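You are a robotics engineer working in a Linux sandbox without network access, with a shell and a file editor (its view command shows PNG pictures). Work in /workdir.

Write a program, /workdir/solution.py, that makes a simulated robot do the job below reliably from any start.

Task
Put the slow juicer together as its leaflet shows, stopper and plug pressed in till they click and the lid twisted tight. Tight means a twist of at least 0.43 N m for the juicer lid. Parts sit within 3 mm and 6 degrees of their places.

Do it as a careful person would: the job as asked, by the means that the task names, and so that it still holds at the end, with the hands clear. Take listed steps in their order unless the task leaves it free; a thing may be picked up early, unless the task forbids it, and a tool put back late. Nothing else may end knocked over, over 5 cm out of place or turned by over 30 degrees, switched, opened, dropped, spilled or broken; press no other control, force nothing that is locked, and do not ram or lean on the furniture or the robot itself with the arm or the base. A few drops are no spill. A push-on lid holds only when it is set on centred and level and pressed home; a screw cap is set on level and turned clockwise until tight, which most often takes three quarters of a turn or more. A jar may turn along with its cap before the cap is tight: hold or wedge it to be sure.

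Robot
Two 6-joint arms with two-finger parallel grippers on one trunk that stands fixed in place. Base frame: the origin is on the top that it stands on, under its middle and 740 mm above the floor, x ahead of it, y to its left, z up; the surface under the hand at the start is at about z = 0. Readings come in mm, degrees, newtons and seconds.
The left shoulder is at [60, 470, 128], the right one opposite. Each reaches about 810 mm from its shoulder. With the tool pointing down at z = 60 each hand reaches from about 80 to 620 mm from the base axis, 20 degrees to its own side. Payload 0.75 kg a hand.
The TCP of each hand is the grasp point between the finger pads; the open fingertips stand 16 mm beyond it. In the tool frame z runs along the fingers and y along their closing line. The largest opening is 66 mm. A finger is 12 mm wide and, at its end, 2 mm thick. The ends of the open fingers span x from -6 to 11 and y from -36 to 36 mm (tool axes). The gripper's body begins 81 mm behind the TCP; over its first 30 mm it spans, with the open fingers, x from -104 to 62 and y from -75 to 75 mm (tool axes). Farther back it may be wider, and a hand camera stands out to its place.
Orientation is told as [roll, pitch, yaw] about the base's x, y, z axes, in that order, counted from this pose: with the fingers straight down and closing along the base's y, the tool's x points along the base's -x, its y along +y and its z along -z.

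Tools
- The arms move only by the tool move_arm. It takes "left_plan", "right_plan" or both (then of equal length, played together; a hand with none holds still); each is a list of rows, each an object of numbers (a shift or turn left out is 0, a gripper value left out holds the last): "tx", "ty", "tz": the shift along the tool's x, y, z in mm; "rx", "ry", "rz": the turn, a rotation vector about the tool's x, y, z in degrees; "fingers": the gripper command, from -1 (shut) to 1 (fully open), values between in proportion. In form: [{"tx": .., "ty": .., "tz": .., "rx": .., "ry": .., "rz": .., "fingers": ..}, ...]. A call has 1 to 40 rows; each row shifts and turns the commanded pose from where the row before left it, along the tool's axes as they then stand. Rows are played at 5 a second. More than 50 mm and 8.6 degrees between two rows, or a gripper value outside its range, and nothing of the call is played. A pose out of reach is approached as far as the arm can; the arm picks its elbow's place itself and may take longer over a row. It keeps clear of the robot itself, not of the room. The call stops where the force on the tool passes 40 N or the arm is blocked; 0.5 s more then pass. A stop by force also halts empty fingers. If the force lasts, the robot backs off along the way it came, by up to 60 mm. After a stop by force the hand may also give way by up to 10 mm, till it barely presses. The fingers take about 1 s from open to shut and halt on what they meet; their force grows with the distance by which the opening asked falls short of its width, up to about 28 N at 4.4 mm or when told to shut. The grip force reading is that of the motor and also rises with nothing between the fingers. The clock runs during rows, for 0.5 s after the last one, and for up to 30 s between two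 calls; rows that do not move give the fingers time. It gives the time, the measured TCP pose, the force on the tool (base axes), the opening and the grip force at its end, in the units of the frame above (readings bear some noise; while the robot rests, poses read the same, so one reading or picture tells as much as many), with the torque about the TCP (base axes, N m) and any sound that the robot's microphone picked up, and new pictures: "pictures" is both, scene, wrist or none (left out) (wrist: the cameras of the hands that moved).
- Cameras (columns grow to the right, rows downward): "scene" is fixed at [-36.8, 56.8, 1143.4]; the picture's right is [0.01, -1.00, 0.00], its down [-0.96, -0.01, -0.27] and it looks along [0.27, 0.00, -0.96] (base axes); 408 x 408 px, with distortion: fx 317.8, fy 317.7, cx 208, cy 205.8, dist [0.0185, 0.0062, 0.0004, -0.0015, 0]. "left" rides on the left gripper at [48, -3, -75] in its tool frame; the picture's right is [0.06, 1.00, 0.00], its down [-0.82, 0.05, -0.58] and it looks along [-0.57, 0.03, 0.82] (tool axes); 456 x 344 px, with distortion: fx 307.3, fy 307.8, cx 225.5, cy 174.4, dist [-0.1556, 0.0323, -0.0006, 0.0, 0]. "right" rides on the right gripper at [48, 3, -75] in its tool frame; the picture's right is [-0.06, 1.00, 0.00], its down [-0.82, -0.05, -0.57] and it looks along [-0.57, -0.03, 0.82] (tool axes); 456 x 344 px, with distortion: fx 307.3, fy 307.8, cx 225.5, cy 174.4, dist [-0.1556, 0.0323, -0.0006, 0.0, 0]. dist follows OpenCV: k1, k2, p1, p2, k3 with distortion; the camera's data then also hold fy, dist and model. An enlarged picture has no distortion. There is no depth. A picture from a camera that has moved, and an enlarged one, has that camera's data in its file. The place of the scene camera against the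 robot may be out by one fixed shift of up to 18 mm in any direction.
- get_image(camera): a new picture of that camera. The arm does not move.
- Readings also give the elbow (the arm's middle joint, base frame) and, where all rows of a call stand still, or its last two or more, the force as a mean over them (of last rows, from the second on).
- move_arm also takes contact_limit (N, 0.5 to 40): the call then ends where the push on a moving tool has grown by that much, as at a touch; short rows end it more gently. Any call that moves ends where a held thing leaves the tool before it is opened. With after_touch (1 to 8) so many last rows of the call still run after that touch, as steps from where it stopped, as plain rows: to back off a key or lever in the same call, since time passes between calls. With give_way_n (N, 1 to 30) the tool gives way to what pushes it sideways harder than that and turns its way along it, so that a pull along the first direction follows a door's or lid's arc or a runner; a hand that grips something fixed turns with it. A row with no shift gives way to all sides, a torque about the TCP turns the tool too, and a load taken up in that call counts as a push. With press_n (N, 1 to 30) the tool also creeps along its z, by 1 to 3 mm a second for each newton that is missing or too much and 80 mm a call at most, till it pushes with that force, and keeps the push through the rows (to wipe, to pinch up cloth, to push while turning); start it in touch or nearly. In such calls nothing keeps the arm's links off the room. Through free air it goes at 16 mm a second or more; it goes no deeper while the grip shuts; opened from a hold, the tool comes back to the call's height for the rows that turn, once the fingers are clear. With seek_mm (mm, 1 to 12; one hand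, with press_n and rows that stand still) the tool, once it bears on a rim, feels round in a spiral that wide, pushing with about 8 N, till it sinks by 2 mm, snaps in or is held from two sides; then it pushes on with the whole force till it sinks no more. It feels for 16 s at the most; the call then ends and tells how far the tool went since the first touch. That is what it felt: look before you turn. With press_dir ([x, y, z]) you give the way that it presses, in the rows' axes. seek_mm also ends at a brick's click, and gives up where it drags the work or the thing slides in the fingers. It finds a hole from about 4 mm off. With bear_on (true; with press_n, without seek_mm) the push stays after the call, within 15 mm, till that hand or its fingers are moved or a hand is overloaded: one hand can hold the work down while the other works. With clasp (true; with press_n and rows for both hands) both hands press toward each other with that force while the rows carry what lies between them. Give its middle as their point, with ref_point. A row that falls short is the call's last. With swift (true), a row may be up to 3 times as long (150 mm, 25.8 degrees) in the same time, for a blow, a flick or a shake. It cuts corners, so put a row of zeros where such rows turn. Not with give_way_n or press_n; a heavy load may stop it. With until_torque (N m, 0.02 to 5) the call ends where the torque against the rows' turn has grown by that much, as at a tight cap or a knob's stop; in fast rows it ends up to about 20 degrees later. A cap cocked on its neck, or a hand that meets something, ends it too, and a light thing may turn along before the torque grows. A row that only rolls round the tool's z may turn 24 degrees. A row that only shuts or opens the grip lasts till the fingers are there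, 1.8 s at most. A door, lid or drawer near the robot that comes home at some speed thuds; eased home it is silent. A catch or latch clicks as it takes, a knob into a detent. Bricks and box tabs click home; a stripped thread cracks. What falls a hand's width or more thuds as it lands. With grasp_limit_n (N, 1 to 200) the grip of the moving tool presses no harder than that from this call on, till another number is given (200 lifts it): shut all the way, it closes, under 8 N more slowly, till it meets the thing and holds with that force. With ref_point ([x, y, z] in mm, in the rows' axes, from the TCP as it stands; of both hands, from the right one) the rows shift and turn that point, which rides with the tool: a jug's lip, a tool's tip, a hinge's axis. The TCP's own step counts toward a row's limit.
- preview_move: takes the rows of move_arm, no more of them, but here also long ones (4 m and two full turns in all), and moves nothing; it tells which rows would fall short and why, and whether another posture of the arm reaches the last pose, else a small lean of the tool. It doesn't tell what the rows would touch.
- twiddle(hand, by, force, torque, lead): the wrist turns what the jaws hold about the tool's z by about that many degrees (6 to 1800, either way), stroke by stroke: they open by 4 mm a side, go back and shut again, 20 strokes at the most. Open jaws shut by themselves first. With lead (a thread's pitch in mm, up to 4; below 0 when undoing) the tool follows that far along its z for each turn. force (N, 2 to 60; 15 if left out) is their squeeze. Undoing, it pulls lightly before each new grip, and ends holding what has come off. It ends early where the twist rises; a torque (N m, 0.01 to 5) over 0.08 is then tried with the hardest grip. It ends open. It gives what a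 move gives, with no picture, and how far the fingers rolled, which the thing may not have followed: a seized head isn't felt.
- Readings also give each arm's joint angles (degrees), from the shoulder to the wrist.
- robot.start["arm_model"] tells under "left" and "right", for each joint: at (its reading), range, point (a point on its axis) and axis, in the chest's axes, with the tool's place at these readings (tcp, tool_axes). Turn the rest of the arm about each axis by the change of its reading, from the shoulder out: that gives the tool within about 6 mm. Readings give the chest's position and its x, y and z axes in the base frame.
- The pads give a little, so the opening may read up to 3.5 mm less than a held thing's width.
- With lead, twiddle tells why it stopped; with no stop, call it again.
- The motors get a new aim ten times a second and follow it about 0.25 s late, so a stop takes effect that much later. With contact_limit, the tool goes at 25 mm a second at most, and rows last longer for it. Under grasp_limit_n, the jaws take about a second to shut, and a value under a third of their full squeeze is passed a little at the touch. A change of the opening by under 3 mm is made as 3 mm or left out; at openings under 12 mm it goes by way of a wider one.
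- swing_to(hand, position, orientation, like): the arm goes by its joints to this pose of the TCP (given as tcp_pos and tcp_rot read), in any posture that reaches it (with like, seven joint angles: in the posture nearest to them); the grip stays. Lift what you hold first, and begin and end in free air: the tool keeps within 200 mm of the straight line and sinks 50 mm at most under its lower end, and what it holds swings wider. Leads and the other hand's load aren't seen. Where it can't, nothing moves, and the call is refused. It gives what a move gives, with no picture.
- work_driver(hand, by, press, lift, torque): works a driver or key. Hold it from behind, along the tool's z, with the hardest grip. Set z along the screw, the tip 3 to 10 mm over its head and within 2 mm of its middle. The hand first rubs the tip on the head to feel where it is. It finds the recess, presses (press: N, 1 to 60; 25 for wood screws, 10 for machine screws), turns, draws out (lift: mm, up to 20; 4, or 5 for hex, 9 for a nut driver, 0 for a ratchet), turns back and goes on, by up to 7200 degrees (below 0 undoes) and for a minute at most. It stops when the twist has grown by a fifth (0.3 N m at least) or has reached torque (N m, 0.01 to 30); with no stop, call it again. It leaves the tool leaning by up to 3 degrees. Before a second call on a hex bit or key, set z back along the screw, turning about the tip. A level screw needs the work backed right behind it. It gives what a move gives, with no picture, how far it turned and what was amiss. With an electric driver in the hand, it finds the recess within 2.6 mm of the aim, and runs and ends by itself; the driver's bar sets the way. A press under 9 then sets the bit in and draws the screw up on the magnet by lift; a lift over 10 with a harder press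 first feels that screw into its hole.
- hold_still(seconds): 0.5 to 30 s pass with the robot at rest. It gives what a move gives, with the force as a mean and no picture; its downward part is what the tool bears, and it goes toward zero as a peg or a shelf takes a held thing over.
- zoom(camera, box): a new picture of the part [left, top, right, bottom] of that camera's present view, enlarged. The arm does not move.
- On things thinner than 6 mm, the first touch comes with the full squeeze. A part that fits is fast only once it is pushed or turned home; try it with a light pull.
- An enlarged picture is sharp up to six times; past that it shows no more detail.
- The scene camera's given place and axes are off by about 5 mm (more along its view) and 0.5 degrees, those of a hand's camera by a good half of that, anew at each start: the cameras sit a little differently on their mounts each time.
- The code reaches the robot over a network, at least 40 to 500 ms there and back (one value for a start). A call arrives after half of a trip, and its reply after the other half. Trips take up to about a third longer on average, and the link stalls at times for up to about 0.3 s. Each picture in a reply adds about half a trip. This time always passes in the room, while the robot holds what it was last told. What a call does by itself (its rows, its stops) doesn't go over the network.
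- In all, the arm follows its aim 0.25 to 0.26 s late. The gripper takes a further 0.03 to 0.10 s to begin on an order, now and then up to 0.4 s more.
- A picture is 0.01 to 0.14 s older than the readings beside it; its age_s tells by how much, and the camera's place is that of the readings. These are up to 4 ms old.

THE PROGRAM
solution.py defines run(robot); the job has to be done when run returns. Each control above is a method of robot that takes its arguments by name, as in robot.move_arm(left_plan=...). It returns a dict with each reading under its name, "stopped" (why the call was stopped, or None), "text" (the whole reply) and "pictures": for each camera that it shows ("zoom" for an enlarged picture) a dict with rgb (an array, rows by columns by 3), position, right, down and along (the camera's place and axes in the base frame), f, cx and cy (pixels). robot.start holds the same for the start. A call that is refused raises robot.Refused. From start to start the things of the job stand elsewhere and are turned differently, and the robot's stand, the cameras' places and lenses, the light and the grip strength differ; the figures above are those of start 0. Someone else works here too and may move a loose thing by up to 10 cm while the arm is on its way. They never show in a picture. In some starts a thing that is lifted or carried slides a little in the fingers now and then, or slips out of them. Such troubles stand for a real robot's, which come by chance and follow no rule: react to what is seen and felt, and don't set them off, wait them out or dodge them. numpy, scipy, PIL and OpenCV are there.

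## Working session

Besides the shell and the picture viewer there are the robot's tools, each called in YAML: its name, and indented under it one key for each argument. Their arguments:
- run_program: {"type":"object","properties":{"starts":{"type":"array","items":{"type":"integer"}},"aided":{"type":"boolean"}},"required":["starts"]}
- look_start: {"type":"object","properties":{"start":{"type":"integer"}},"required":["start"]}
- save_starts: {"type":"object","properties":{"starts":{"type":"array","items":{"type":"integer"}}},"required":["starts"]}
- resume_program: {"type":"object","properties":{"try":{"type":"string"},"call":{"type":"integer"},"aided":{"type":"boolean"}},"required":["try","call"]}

Start 0 reads:
time_s: 0.0
left_tcp_pos: [300.3, 469.7, 326.7]
left_tcp_rot: [0.1, 0.3, 0.0]
left_force: [-0.2, 0.1, 0.5]
left_wrist_torque: [0.0, 0.0, 0.02]
left_opening: 66.0
left_finger_force: 0.1
left_joint angles: [0.2, -19.3, 0.0, 90.8, -0.1, 108.9, 0.1]
left_elbow: [17.0, 470.0, 431.1]
right_tcp_pos: [278.0, -312.4, 363.5]
right_tcp_rot: [-0.2, 0.5, 0.1]
right_force: [-0.3, -0.1, 0.2]
right_wrist_torque: [0.02, -0.04, 0.0]
right_opening: 66.0
right_finger_force: 0.0
right_joint angles: [35.7, -11.1, 0.0, 75.6, 0.2, 116.1, 35.7]
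right_elbow: [60.0, -469.8, 434.1]
chest position: [-0.0, -0.0, 127.9]
chest axes: [[1.0, -0.0002, 0.0], [0.0002, 1.0, 0.0], [0.0, 0.0, 1.0]]
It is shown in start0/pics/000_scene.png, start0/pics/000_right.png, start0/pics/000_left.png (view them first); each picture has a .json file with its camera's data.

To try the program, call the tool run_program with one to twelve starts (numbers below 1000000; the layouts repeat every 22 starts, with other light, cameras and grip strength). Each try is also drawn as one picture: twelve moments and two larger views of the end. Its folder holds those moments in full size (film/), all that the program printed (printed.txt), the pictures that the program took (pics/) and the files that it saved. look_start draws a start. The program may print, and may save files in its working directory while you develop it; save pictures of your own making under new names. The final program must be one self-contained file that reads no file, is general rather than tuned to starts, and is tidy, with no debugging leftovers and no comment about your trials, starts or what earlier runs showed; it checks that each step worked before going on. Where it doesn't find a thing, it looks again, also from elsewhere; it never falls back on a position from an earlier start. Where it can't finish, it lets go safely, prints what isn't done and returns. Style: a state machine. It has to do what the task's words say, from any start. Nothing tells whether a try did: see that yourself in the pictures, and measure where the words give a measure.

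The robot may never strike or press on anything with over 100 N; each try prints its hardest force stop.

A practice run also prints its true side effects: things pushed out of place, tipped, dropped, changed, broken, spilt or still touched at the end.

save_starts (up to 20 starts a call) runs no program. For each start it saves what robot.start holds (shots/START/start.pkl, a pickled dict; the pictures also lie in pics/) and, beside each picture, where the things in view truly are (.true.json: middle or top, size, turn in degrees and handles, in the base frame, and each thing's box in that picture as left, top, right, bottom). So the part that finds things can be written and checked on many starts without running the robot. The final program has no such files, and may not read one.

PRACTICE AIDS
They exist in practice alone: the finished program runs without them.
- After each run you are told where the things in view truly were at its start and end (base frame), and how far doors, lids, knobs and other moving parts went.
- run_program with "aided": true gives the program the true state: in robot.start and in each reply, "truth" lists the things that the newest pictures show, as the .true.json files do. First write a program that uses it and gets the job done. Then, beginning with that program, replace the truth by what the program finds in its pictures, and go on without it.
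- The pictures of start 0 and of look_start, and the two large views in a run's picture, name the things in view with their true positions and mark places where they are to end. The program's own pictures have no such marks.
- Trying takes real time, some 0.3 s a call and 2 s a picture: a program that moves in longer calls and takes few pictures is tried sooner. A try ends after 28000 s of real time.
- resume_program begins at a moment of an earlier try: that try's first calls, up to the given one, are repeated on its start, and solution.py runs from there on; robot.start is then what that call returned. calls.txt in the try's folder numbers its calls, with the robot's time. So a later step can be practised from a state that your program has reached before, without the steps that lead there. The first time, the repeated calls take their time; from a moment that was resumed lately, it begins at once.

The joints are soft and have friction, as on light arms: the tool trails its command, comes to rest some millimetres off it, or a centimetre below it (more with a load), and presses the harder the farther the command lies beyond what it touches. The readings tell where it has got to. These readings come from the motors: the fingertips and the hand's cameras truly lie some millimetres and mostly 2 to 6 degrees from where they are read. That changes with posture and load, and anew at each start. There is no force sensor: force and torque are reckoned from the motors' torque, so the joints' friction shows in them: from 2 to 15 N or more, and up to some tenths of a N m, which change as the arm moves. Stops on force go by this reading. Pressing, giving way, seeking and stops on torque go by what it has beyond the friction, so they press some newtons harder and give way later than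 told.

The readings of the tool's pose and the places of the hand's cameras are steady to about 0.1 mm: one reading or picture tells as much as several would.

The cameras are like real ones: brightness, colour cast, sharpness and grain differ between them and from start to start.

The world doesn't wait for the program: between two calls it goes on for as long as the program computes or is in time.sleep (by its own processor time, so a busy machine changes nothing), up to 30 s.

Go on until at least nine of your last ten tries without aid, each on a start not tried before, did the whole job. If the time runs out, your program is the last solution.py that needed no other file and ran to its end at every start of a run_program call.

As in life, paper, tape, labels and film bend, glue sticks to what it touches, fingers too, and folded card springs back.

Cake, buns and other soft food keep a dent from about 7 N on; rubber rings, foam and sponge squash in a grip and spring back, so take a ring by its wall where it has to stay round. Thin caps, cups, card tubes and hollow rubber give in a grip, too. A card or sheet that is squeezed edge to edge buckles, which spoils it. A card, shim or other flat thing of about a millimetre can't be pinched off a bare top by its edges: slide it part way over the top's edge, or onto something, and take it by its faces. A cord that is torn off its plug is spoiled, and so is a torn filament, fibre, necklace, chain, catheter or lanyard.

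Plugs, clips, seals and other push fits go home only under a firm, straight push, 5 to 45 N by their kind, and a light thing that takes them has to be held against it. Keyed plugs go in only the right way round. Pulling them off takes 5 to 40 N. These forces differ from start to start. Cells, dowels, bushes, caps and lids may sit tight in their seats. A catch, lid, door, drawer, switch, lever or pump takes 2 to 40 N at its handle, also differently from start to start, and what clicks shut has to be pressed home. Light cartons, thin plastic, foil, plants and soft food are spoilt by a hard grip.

```bash
cd /workdir; ls -laR . | head -50; cat start0/pics/*.json; nproc; free -g; python3 -c "import sys,numpy,scipy,cv2;print(sys.version,numpy.__version__,scipy.__version__,cv2.__version__)"
```

```text
.:
total 16
drwxr-xr-x  4 agent agent 4096 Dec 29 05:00 .
drwxr-xr-x 22 root  root  4096 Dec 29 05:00 ..
drwxr-xr-x  2 agent agent 4096 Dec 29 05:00 pics
drwxr-xr-x  3 agent agent 4096 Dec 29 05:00 start0

./pics:
total 8
drwxr-xr-x 2 agent agent 4096 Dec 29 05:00 .
drwxr-xr-x 4 agent agent 4096 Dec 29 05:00 ..

./start0:
total 12
drwxr-xr-x 3 agent agent 4096 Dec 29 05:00 .
drwxr-xr-x 4 agent agent 4096 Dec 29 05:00 ..
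drwxr-xr-x 2 agent agent 4096 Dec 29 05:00 pics

./start0/pics:
total 684
drwxr-xr-x 2 agent agent   4096 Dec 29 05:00 .
drwxr-xr-x 3 agent agent   4096 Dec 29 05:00 ..
-rw-r--r-- 1 agent agent    271 Jan  1  1970 000_left.json
-rw-r--r-- 1 agent agent 192052 Jan  1  1970 000_left.png
-rw-r--r-- 1 agent agent    271 Jan  1  1970 000_right.json
-rw-r--r-- 1 agent agent 235978 Jan  1  1970 000_right.png
-rw-r--r-- 1 agent agent    272 Jan  1  1970 000_scene.json
-rw-r--r-- 1 agent agent 248354 Jan  1  1970 000_scene.png
{"position": [252.1, 467.5, 401.7], "right": [-0.0599, 0.9982, 0.0027], "down": [0.8193, 0.0477, 0.5714], "along": [0.5703, 0.0365, -0.8206], "f": 307.3, "cx": 225.5, "cy": 174.4, "fy": 307.8, "dist": [-0.1556, 0.0323, -0.0006, 0.0, 0], "model": "radial", "age_s": 0.026}{"position": [231.5, -309.1, 439.0], "right": [0.058, 0.9983, -0.0029], "down": [0.8216, -0.0461, 0.5682], "along": [0.567, -0.0354, -0.8229], "f": 307.3, "cx": 225.5, "cy": 174.4, "fy": 307.8, "dist": [-0.1556, 0.0323, -0.0006, 0.0, 0], "model": "radial", "age_s": 0.04}{"position": [-36.8, 56.8, 1143.4], "right": [0.0125, -0.9999, 0.0], "down": [-0.9621, -0.012, -0.2726], "along": [0.2726, 0.0034, -0.9621], "f": 317.8, "cx": 208.0, "cy": 205.8, "fy": 317.7, "dist": [0.0185, 0.0062, 0.0004, -0.0015, 0], "model": "radial", "age_s": 0.021}2
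               total        used        free      shared  buff/cache   available
Mem:               3           0           3           0           0           3
Swap:              0           0           0
3.13.15 (main, Aug  5 2026, 12:25:43) [GCC 15.3.0] 2.3.5 1.16.1 4.12.0
```

View /workdir/start0/pics/000_scene.png

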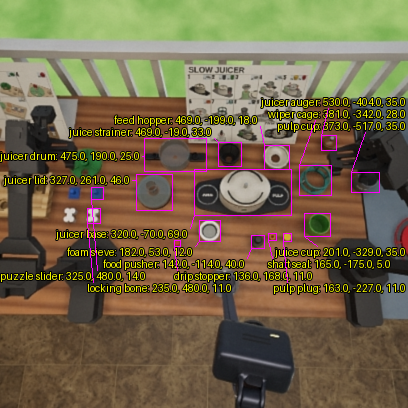

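View /workdir/start0/pics/000_right.png

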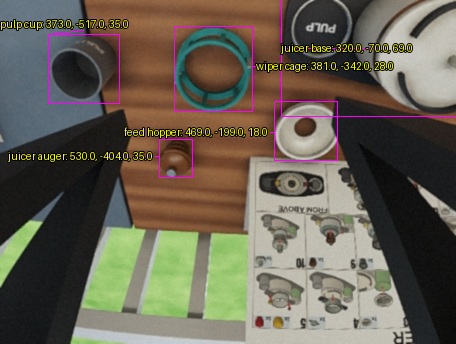

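View /workdir/start0/pics/000_left.png

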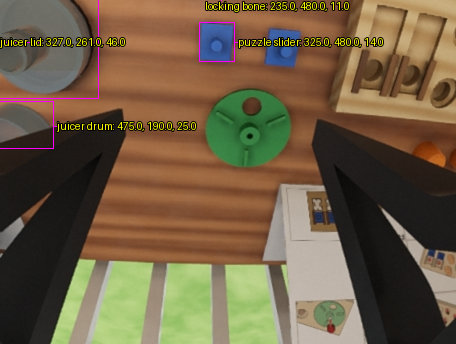

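save_starts:
  starts: [0,1,2,3,4,5,6,7,8,9,10,11]

```text
shots/0: start.pkl, pics/000_scene.true.json, pics/000_right.true.json, pics/000_left.true.json
shots/1: start.pkl, pics/000_scene.true.json, pics/000_right.true.json, pics/000_left.true.json
shots/2: start.pkl, pics/000_scene.true.json, pics/000_right.true.json, pics/000_left.true.json
shots/3: start.pkl, pics/000_scene.true.json, pics/000_right.true.json, pics/000_left.true.json
shots/4: start.pkl, pics/000_scene.true.json, pics/000_right.true.json, pics/000_left.true.json
shots/5: start.pkl, pics/000_scene.true.json, pics/000_right.true.json, pics/000_left.true.json
shots/6: start.pkl, pics/000_scene.true.json, pics/000_right.true.json, pics/000_left.true.json
shots/7: start.pkl, pics/000_scene.true.json, pics/000_right.true.json, pics/000_left.true.json
shots/8: start.pkl, pics/000_scene.true.json, pics/000_right.true.json, pics/000_left.true.json
shots/9: start.pkl, pics/000_scene.true.json, pics/000_right.true.json, pics/000_left.true.json
shots/10: start.pkl, pics/000_scene.true.json, pics/000_right.true.json, pics/000_left.true.json
shots/11: start.pkl, pics/000_scene.true.json, pics/000_right.true.json, pics/000_left.true.json
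```

```bash
cd /workdir; cat > solution.py <<'EOF'
import numpy as np, cv2, pickle
def run(robot):
    s=robot.start
    for k,v in s.items():
        if k not in('pictures',): print(k, v)
    i=0
    for box in ([180,55,315,150],[182,60,250,128],[245,60,313,128],[182,90,250,158],[245,90,313,158],[190,160,295,220],[130,130,215,215],[200,130,300,230],[290,130,390,240],[170,200,300,270]):
        r=robot.zoom(camera='scene',box=box)
        p=r['pictures']['zoom']
        print(box,p['rgb'].shape,{k:v for k,v in p.items() if k!='rgb'})
        cv2.imwrite('z%d.png'%i,p['rgb'][...,::-1]); i+=1
    print(r['text'])
EOF
```

```text
(no output)
```

run_program:
  starts: [0]
  aided: true

```text
start 0: the program ran to its end; ended at 1 s after 10 calls; force stops 0; side effects: none; picture: runs/002_start0/film.png
truly, at the start (base frame, mm): juicer base middle [320.0, -70.0, 69.0], turned -90.0 degrees; juice cup middle [201.0, -329.0, 35.0], turned 66.0 degrees; pulp cup middle [373.0, -517.0, 35.0], turned -116.0 degrees; foam sieve middle [182.0, 53.0, 12.0], turned 157.0 degrees; juicer drum middle [475.0, 190.0, 25.0], turned -90.0 degrees; shaft seal middle [165.0, -175.0, 5.0], turned 178.0 degrees; wiper cage middle [381.0, -342.0, 28.0], turned -76.0 degrees; juice strainer middle [469.0, -19.0, 33.0], turned -74.0 degrees; juicer auger middle [530.0, -404.0, 35.0], turned 69.0 degrees; feed hopper middle [469.0, -199.0, 18.0], turned -90.0 degrees; food pusher middle [142.0, -114.0, 40.0], turned 36.0 degrees; drip stopper middle [136.0, 168.0, 11.0], turned 76.0 degrees; pulp plug middle [163.0, -227.0, 11.0], turned 69.0 degrees; juicer lid middle [327.0, 261.0, 46.0], turned -6.0 degrees; puzzle slider middle [325.0, 480.0, 14.0], turned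 -90.0 degrees; locking bone middle [235.0, 480.0, 11.0], turned -90.0 degrees
truly, at the end (base frame, mm): juicer base middle [320.0, -70.0, 69.0], turned -90.0 degrees; juice cup middle [201.0, -329.0, 35.0], turned 66.0 degrees; pulp cup middle [373.0, -517.0, 35.0], turned -116.0 degrees; foam sieve middle [182.0, 53.0, 12.0], turned 157.0 degrees; juicer drum middle [475.0, 190.0, 25.0], turned -90.0 degrees; shaft seal middle [165.0, -175.0, 5.0], turned 178.0 degrees; wiper cage middle [381.0, -342.0, 28.0], turned -76.0 degrees; juice strainer middle [469.0, -19.0, 33.0], turned -74.0 degrees; juicer auger middle [530.0, -404.0, 35.0], turned 69.0 degrees; feed hopper middle [469.0, -199.0, 18.0], turned -90.0 degrees; food pusher middle [142.0, -114.0, 40.0], turned 36.0 degrees; drip stopper middle [136.0, 168.0, 11.0], turned 76.0 degrees; pulp plug middle [163.0, -227.0, 11.0], turned 69.0 degrees; juicer lid middle [327.0, 261.0, 46.0], turned -6.0 degrees; puzzle slider middle [325.0, 480.0, 14.0], turned -90.0 degrees; locking bone middle [235.0, 480.0, 11.0], turned -90.0 degrees
cy': 515.6, 'age_s': 0.047}
[182, 60, 250, 128] (408, 408, 3) {'position': array([ -36.8,   56.8, 1143.4]), 'right': array([ 0.0125, -0.9999,  0.    ]), 'down': array([-0.9621, -0.012 , -0.2726]), 'along': array([ 0.2726,  0.0034, -0.9621]), 'f': 1908.1, 'cx': 155.8, 'cy': 873.5, 'age_s': 0.044}
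[245, 60, 313, 128] (408, 408, 3) {'position': array([ -36.8,   56.8, 1143.4]), 'right': array([ 0.0125, -0.9999,  0.    ]), 'down': array([-0.9621, -0.012 , -0.2726]), 'along': array([ 0.2726,  0.0034, -0.9621]), 'f': 1910.4, 'cx': -222.5, 'cy': 874.3, 'age_s': 0.041}
[182, 90, 250, 158] (408, 408, 3) {'position': array([ -36.8,   56.8, 1143.4]), 'right': array([ 0.0125, -0.9999,  0.    ]), 'down': array([-0.9621, -0.012 , -0.2726]), 'along': array([ 0.2726,  0.0034, -0.9621]), 'f': 1908.1, 'cx': 155.8, 'cy': 694.5, 'age_s': 0.051}
[245, 90, 313, 158] (408, 408, 3) {'position': array([ -36.8,   56.8, 1143.4]), 'right': array([ 0.0125, -0.9999,  0.    ]), 'down': array([-0.9621, -0.012 , -0.2726]), 'along': array([ 0.2726,  0.0034, -0.9621]), 'f': 1908.1, 'cx': -222.3, 'cy': 694.5, 'age_s': 0.037}
[190, 160, 295, 220] (408, 408, 3) {'position': array([ -36.8,   56.8, 1143.4]), 'right': array([ 0.0125, -0.9999,  0.    ]), 'down': array([-0.9621, -0.012 , -0.2726]), 'along': array([ 0.2726,  0.0034, -0.9621]), 'f': 1235.5, 'cx': 69.8, 'cy': 265.3, 'age_s': 0.044}
[130, 130, 215, 215] (408, 408, 3) {'position': array([ -36.8,   56.8, 1143.4]), 'right': array([ 0.0125, -0.9999,  0.    ]), 'down': array([-0.9621, -0.012 , -0.2726]), 'along': array([ 0.2726,  0.0034, -0.9621]), 'f': 1526.2, 'cx': 374.0, 'cy': 363.8, 'age_s': 0.031}
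[200, 130, 300, 230] (408, 408, 3) {'position': array([ -36.8,   56.8, 1143.4]), 'right': array([ 0.0125, -0.9999,  0.    ]), 'down': array([-0.9621, -0.012 , -0.2726]), 'along': array([ 0.2726,  0.0034, -0.9621]), 'f': 1297.2, 'cx': 32.5, 'cy': 309.2, 'age_s': 0.027}
[290, 130, 390, 240] (408, 408, 3) {'position': array([ -36.8,   56.8, 1143.4]), 'right': array([ 0.0125, -0.9999,  0.    ]), 'down': array([-0.9621, -0.012 , -0.2726]), 'along': array([ 0.2726,  0.0034, -0.9621]), 'f': 1179.3, 'cx': -284.6, 'cy': 281.0, 'age_s': 0.047}
[170, 200, 300, 270] (408, 408, 3) {'position': array([ -36.8,   56.8, 1143.4]), 'right': array([ 0.0125, -0.9999,  0.    ]), 'down': array([-0.9621, -0.012 , -0.2726]), 'along': array([ 0.2726,  0.0034, -0.9621]), 'f': 997.8, 'cx': 119.1, 'cy': 112.3, 'age_s': 0.044}
3.14 times; it has an f, cx and cy of its own
```

```bash
cd /workdir; ls -R runs | head -60; head -c 9000 runs/002_start0/printed.txt; cat shots/0/pics/000_scene.true.json
```

```text
runs:
002_start0

runs/002_start0:
calls.txt
film
film.png
pics
printed.txt
solution.py
z0.png
z1.png
z2.png
z3.png
z4.png
z5.png
z6.png
z7.png
z8.png
z9.png

runs/002_start0/film:
00_0s.png
01_0s.png
02_0s.png
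03_0s.png
04_0s.png
05_0s.png
06_1s.png
07_1s.png
08_1s.png
09_1s.png
10_1s.png
11_1s.png

runs/002_start0/pics:
000_left.json
000_left.png
000_right.json
000_right.png
000_scene.json
000_scene.png
001_zoom.json
001_zoom.png
002_zoom.json
002_zoom.png
003_zoom.json
003_zoom.png
004_zoom.json
004_zoom.png
005_zoom.json
005_zoom.png
006_zoom.json
006_zoom.png
007_zoom.json
007_zoom.png
008_zoom.json
008_zoom.png
009_zoom.json
009_zoom.png
stopped None
text time_s: 0.0
left_tcp_pos: [300.3, 469.7, 326.7]
left_tcp_rot: [0.1, 0.3, 0.0]
left_force: [-0.2, 0.1, 0.5]
left_wrist_torque: [0.0, 0.0, 0.02]
left_opening: 66.0
left_finger_force: 0.1
left_joint angles: [0.2, -19.3, 0.0, 90.8, -0.1, 108.9, 0.1]
left_elbow: [17.0, 470.0, 431.1]
right_tcp_pos: [278.0, -312.4, 363.5]
right_tcp_rot: [-0.2, 0.5, 0.1]
right_force: [-0.3, -0.1, 0.2]
right_wrist_torque: [0.02, -0.04, 0.0]
right_opening: 66.0
right_finger_force: 0.0
right_joint angles: [35.7, -11.1, 0.0, 75.6, 0.2, 116.1, 35.7]
right_elbow: [60.0, -469.8, 434.1]
chest position: [-0.0, -0.0, 127.9]
chest axes: [[1.0, -0.0002, 0.0], [0.0002, 1.0, 0.0], [0.0, 0.0, 1.0]]
time_s 0.0
left_tcp_pos [300.3, 469.7, 326.7]
left_tcp_rot [0.1, 0.3, 0.0]
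left_force [-0.2, 0.1, 0.5]
left_wrist_torque [0.0, 0.0, 0.02]
left_opening 66.0
left_finger_force 0.1
left_joint angles [0.2, -19.3, 0.0, 90.8, -0.1, 108.9, 0.1]
left_elbow [17.0, 470.0, 431.1]
right_tcp_pos [278.0, -312.4, 363.5]
right_tcp_rot [-0.2, 0.5, 0.1]
right_force [-0.3, -0.1, 0.2]
right_wrist_torque [0.02, -0.04, 0.0]
right_opening 66.0
right_finger_force 0.0
right_joint angles [35.7, -11.1, 0.0, 75.6, 0.2, 116.1, 35.7]
right_elbow [60.0, -469.8, 434.1]
chest position [-0.0, -0.0, 127.9]
chest axes [[1.0, -0.0002, 0.0], [0.0002, 1.0, 0.0], [0.0, 0.0, 1.0]]
truth [{'name': 'juicer base', 'centre': [320.0, -70.0, 69.0], 'size': [360.0, 150.0, 138.0], 'yaw': -90.0, 'tilt': 0, 'foot_top_z': [0.0, 138.0]}, {'name': 'juice cup', 'centre': [201.0, -329.0, 35.0], 'size': [72.0, 72.0, 70.0], 'yaw': 66.0, 'tilt': 0, 'foot_top_z': [0.0, 70.0]}, {'name': 'pulp cup', 'centre': [373.0, -517.0, 35.0], 'size': [72.0, 72.0, 70.0], 'yaw': -116.0, 'tilt': 0, 'foot_top_z': [0.0, 70.0]}, {'name': 'foam sieve', 'centre': [182.0, 53.0, 12.0], 'size': [74.0, 74.0, 24.0], 'yaw': 157.0, 'tilt': 0, 'foot_top_z': [0.0, 24.0]}, {'name': 'juicer drum', 'centre': [475.0, 190.0, 25.0], 'size': [236.0, 116.0, 50.0], 'yaw': -90.0, 'tilt': 0, 'foot_top_z': [0.0, 50.0]}, {'name': 'shaft seal', 'centre': [165.0, -175.0, 5.0], 'size': [24.0, 23.0, 9.0], 'yaw': 178.0, 'tilt': 0, 'foot_top_z': [0.0, 9.0]}, {'name': 'wiper cage', 'centre': [381.0, -342.0, 28.0], 'size': [105.0, 105.0, 55.0], 'yaw': -76.0, 'tilt': 0, 'foot_top_z': [0.0, 55.0]}, {'name': 'juice strainer', 'centre': [469.0, -19.0, 33.0], 'size': [83.0, 83.0, 65.0], 'yaw': -74.0, 'tilt': 0, 'foot_top_z': [0.0, 65.0]}, {'name': 'juicer auger', 'centre': [530.0, -404.0, 35.0], 'size': [58.0, 58.0, 69.0], 'yaw': 69.0, 'tilt': 0, 'foot_top_z':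 [0.0, 69.0]}, {'name': 'feed hopper', 'centre': [469.0, -199.0, 18.0], 'size': [96.0, 96.0, 35.0], 'yaw': -90.0, 'tilt': 0, 'foot_top_z': [0.0, 35.0]}, {'name': 'food pusher', 'centre': [142.0, -114.0, 40.0], 'size': [44.0, 44.0, 80.0], 'yaw': 36.0, 'tilt': 0, 'foot_top_z': [0.0, 80.0]}, {'name': 'drip stopper', 'centre': [136.0, 168.0, 11.0], 'size': [20.0, 20.0, 22.0], 'yaw': 76.0, 'tilt': 0, 'foot_top_z': [0.0, 22.0]}, {'name': 'pulp plug', 'centre': [163.0, -227.0, 11.0], 'size': [28.0, 28.0, 22.0], 'yaw': 69.0, 'tilt': 0, 'foot_top_z': [0.0, 22.0]}, {'name': 'juicer lid', 'centre': [327.0, 261.0, 46.0], 'size': [127.0, 127.0, 92.0], 'yaw': -6.0, 'tilt': 0, 'foot_top_z': [0.0, 92.0]}, {'name': 'puzzle slider', 'centre': [325.0, 480.0, 14.0], 'size': [40.0, 46.0, 27.0], 'yaw': -90.0, 'tilt': 0, 'foot_top_z': [0.0, 27.0]}, {'name': 'locking bone', 'centre': [235.0, 480.0, 11.0], 'size': [39.0, 51.0, 22.0], 'yaw': -90.0, 'tilt': 0, 'foot_top_z': [0.0, 22.0]}]
arm_model {'left': {'at': [0.15, -19.33, 0.0, 90.76, -0.08, 108.91, 0.1], 'range': [[-175.0, 175.0], [-104.0, 70.0], [0.0, 0.0], [2.0, 178.0], [-175.0, 175.0], [-105.0, 126.0], [-175.0, 175.0]], 'point': [[60.0, 470.0, -48.0], [60.0, 470.0, 0.0], [60.0, 470.0, 0.0], [16.9, 470.1, 302.8], [206.5, 469.6, 366.5], [301.3, 469.4, 398.4], [300.7, 469.5, 293.6]], 'axis': [[0.0, 0.0, -1.0], [0.0026, 1.0, 0.0], [0.0, 0.0, 0.0], [0.0026, 1.0, 0.0], [-0.9479, 0.0025, -0.3185], [0.0022, 1.0, 0.0013], [0.0058, -0.0013, 1.0]], 'slides': [False, False, False, False, False, False, False], 'tcp': [300.2, 469.6, 198.7], 'tool_axes': [[-1.0, -0.0003, 0.005], [-0.0003, 1.0, 0.0013], [-0.005, 0.0013, -1.0]]}, 'right': {'at': [35.74, -11.15, 0.0, 75.6, 0.17, 116.12, 35.68], 'range': [[-175.0, 175.0], [-104.0, 70.0], [0.0, 0.0], [2.0, 178.0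], [-175.0, 175.0], [-105.0, 126.0], [-175.0, 175.0]], 'point': [[60.0, -470.0, -48.0], [60.0, -470.0, 0.0], [60.0, -470.0, 0.0], [60.3, -469.8, 305.9], [206.8, -364.3, 392.2], [280.0, -311.6, 435.3], [279.0, -312.0, 330.5]], 'axis': [[0.0, 0.0, 1.0], [-0.5841, 0.8116, 0.0], [0.0, 0.0, 0.0], [-0.5841, 0.8116, 0.0], [0.7323, 0.527, 0.4313], [-0.5852, 0.8109, 0.0027], [-0.0096, -0.0036, -0.9999]], 'slides': [False, False, False, False, False, False, False], 'tcp': [278.2, -312.4, 235.5], 'tool_axes': [[-1.0, -0.0016, 0.0088], [-0.0017, 1.0, -0.0035], [-0.0088, -0.0036, -1.0]]}}
[180, 55, 315, 150] (408, 408, 3) {'position': array([ -36.8,   56.8, 1143.4]), 'right': array([ 0.0125, -0.9999,  0.    ]), 'down': array([-0.9621, -0.012 , -0.2726]), 'along': array([ 0.2726,  0.0034, -0.9621]), 'f': 961.5, 'cx': 84.5, 'cy': 515.6, 'age_s': 0.047}
[182, 60, 250, 128] (408, 408, 3) {'position': array([ -36.8,   56.8, 1143.4]), 'right': array([ 0.0125, -0.9999,  0.    ]), 'down': array([-0.9621, -0.012 , -0.2726]), 'along': array([ 0.2726,  0.0034, -0.9621]), 'f': 1908.1, 'cx': 155.8, 'cy': 873.5, 'age_s': 0.044}
[245, 60, 313, 128] (408, 408, 3) {'position': array([ -36.8,   56.8, 1143.4]), 'right': array([ 0.0125, -0.9999,  0.    ]), 'down': array([-0.9621, -0.012 , -0.2726]), 'along': array([ 0.2726,  0.0034, -0.9621]), 'f': 1910.4, 'cx': -222.5, 'cy': 874.3, 'age_s': 0.041}
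[182, 90, 250, 158] (408, 408, 3) {'position': array([ -36.8,   56.8, 1143.4]), 'right': array([ 0.0125, -0.9999,  0.    ]), 'down': array([-0.9621, -0.012 , -0.2726]), 'along': array([ 0.2726,  0.0034, -0.9621]), 'f': 1908.1, 'cx': 155.8, 'cy': 694.5, 'age_s': 0.051}
[245, 90, 313, 158] (408, 408, 3) {'position': array([ -36.8,   56.8, 1143.4]), 'right': array([ 0.0125, -0.9999,  0.    ]), 'down': array([-0.9621, -0.012 , -0.2726]), 'along': array([ 0.2726,  0.0034, -0.9621]), 'f': 1908.1, 'cx': -222.3, 'cy': 694.5, 'age_s': 0.037}
[190, 160, 295, 220] (408, 408, 3) {'position': array([ -36.8,   56.8, 1143.4]), 'right': array([ 0.0125, -0.9999,  0.    ]), 'down': array([-0.9621, -0.012 , -0.2726]), 'along': array([ 0.2726,  0.0034, -0.9621]), 'f': 1235.5, 'cx': 69.8, 'cy': 265.3, 'age_s': 0.044}
[130, 130, 215, 215] (408, 408, 3) {'position': array([ -36.8,   56.8, 1143.4]), 'right': array([ 0.0125, -0.9999,  0.    ]), 'down': array([-0.9621, -0.012 , -0.2726]), 'along': array([ 0.2726,  0.0034, -0.9621]), 'f': 1526.2, 'cx': 374.0, 'cy': 363.8, 'age_s': 0.031}
[200, 130, 300, 230] (408, 408, 3) {'position': array([ -36.8,   56.8, 1143.4]), 'right': array([ 0.0125, -0.9999,  0.    ]), 'down': array([-0.9621, -0.012 , -0.2726]), 'along': array([ 0.2726,  0.0034, -0.9621]), 'f': 1297.2, 'cx': 32.5, 'cy': 309.2, 'age_s': 0.027}
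[290, 130, 390, 240] (408, 408, 3) {'position': array([ -36.8,   56.8, 1143.4]), 'right': array([ 0.0125, -0.9999,  0.    ]), 'down': array([-0.9621, -0.012 , -0.2726]), 'along': array([ 0.2726,  0.0034, -0.9621]), 'f': 1179.3, 'cx': -284.6, 'cy': 281.0, 'age_s': 0.047}
[170, 200, 300, 270] (408, 408, 3) {'position': array([ -36.8,   56.8, 1143.4]), 'right': array([ 0.0125, -0.9999,  0.    ]), 'down': array([-0.9621, -0.012 , -0.2726]), 'along': array([ 0.2726,  0.0034, -0.9621]), 'f': 997.8, 'cx': 119.1, 'cy': 112.3, 'age_s': 0.044}
3.14 times; it has an f, cx and cy of its own
{"time_s": 0.0, "things": [{"name": "juicer base", "centre": [320.0, -70.0, 69.0], "size": [360.0, 150.0, 138.0], "yaw": -90.0, "tilt": 0, "foot_top_z": [0.0, 138.0], "box": [194, 169, 291, 215]}, {"name": "juice cup", "centre": [201.0, -329.0, 35.0], "size": [72.0, 72.0, 70.0], "yaw": 66.0, "tilt": 0, "foot_top_z": [0.0, 70.0], "box": [304, 213, 330, 236]}, {"name": "pulp cup", "centre": [373.0, -517.0, 35.0], "size": [72.0, 72.0, 70.0], "yaw": -116.0, "tilt": 0, "foot_top_z": [0.0, 70.0], "box": [351, 172, 379, 192]}, {"name": "foam sieve", "centre": [182.0, 53.0, 12.0], "size": [74.0, 74.0, 24.0], "yaw": 157.0, "tilt": 0, "foot_top_z": [0.0, 24.0], "box": [199, 220, 220, 241]}, {"name": "juicer drum", "centre": [475.0, 190.0, 25.0], "size": [236.0, 116.0, 50.0], "yaw": -90.0, "tilt": 0, "foot_top_z": [0.0, 50.0], "box": [144, 138, 206, 171]}, {"name": "shaft seal", "centre": [165.0, -175.0, 5.0], "size": [24.0, 23.0, 9.0], "yaw": 178.0, "tilt": 0, "foot_top_z": [0.0, 9.0], "box": [268, 233, 276, 240]}, {"name": "wiper cage", "centre": [381.0, -342.0, 28.0], "size": [105.0, 105.0, 55.0], "yaw": -76.0, "tilt": 0, "foot_top_z": [0.0, 55.0], "box": [299, 165, 331, 195]}, {"name": "juice strainer",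 "centre": [469.0, -19.0, 33.0], "size": [83.0, 83.0, 65.0], "yaw": -74.0, "tilt": 0, "foot_top_z": [0.0, 65.0], "box": [218, 142, 241, 166]}, {"name": "juicer auger", "centre": [530.0, -404.0, 35.0], "size": [58.0, 58.0, 69.0], "yaw": 69.0, "tilt": 0, "foot_top_z": [0.0, 69.0], "box": [321, 135, 336, 150]}, {"name": "feed hopper", "centre": [469.0, -199.0, 18.0], "size": [96.0, 96.0, 35.0], "yaw": -90.0, "tilt": 0, "foot_top_z": [0.0, 35.0], "box": [264, 145, 289, 169]}, {"name": "food pusher", "centre": [142.0, -114.0, 40.0], "size": [44.0, 44.0, 80.0], "yaw": 36.0, "tilt": 0, "foot_top_z": [0.0, 80.0], "box": [251, 235, 264, 248]}, {"name": "drip stopper", "centre": [136.0, 168.0, 11.0], "size": [20.0, 20.0, 22.0], "yaw": 76.0, "tilt": 0, "foot_top_z": [0.0, 22.0], "box": [174, 240, 180, 246]}, {"name": "pulp plug", "centre": [163.0, -227.0, 11.0], "size": [28.0, 28.0, 22.0], "yaw": 69.0, "tilt": 0, "foot_top_z": [0.0, 22.0], "box": [283, 233, 291, 241]}, {"name": "juicer lid", "centre": [327.0, 261.0, 46.0], "size": [127.0, 127.0, 92.0], "yaw": -6.0, "tilt": 0, "foot_top_z": [0.0, 92.0], "box": [136, 174, 172, 210]}, {"name": "puzzle slider", "centre": [325.0, 480.0, 14.0], "size": [40.0, 46.0, 27.0], "yaw": -90.0, "tilt": 0, "foot_top_z": [0.0, 27.0], "box": [91, 187, 103, 199]}, {"name": "locking bone", "centre": [235.0, 480.0, 11.0], "size": [39.0, 51.0, 22.0], "yaw": -90.0, "tilt": 0, "foot_top_z": [0.0, 22.0], "box": [87, 208, 100, 223]}]}
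```

View /workdir/runs/002_start0/film.png

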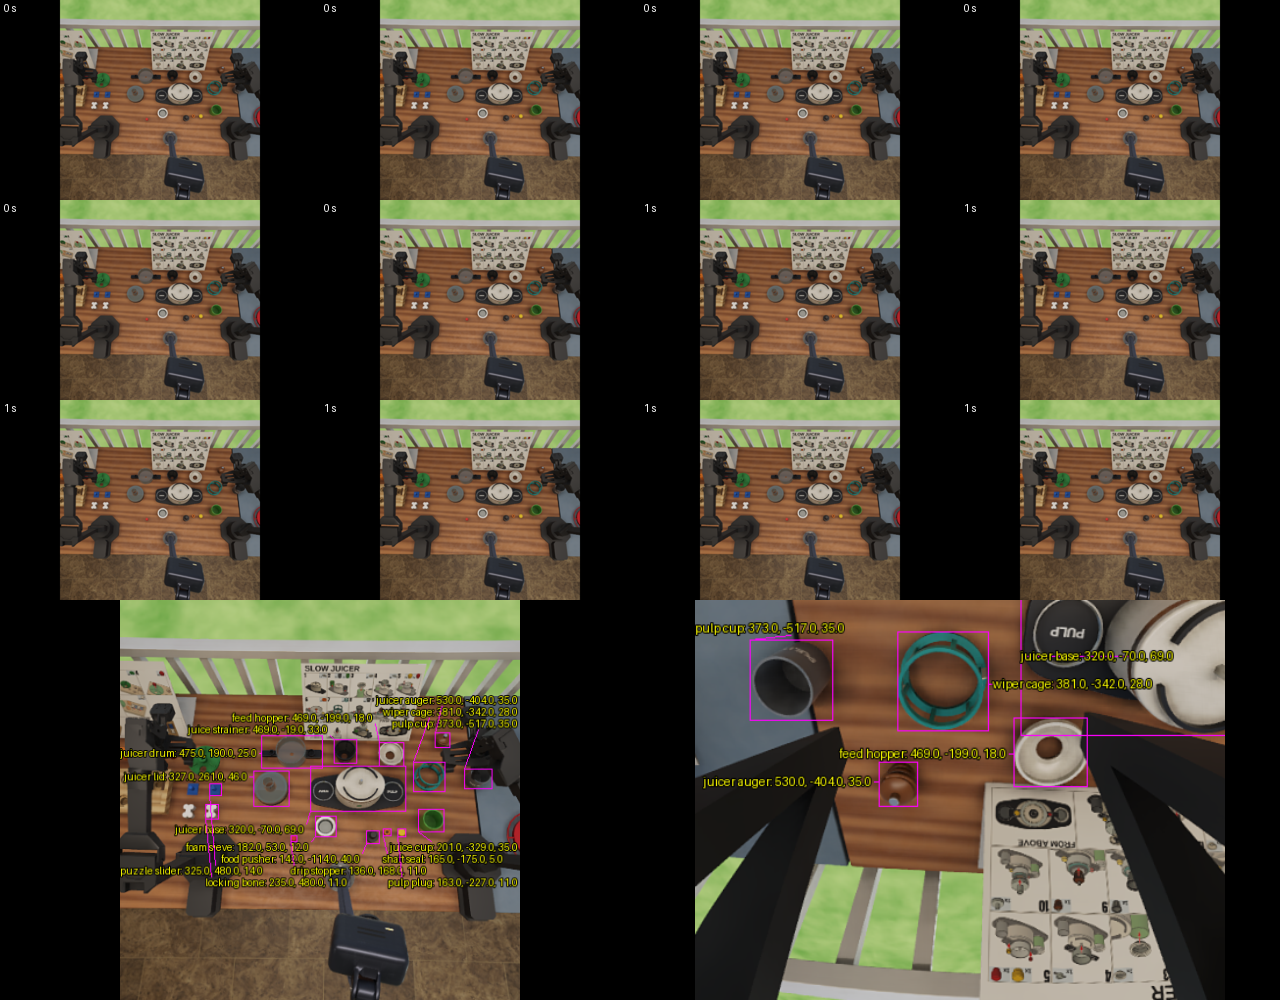

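```bash
cd /workdir; mkdir -p tmp; cat > mont.py <<'EOF'
import sys,cv2,numpy as np
def mont(files,out,cols=3,scale=1.0,label=True):
    ims=[]
    for f in files:
        im=cv2.imread(f) if isinstance(f,str) else f
        im=cv2.resize(im,None,fx=scale,fy=scale,interpolation=cv2.INTER_CUBIC if scale>1 else cv2.INTER_AREA)
        if label and isinstance(f,str): cv2.putText(im,'/'.join(f.split('/')[-3:])[-34:],(2,12),0,0.4,(0,255,255),1)
        ims.append(im)
    h=max(i.shape[0] for i in ims); w=max(i.shape[1] for i in ims)
    rows=(len(ims)+cols-1)//cols
    M=np.zeros((rows*h,cols*w,3),np.uint8)
    for k,i in enumerate(ims):
        M[k//cols*h:k//cols*h+i.shape[0],k%cols*w:k%cols*w+i.shape[1]]=i
    cv2.imwrite(out,M)
if __name__=='__main__':
    mont(sys.argv[4:],sys.argv[1],int(sys.argv[2]),float(sys.argv[3]))
EOF
python3 mont.py tmp/a.png 2 2 runs/002_start0/z[1-2].png; python3 mont.py tmp/b.png 3 1.3 runs/002_start0/z[056789].png
```

```text
(no output)
```

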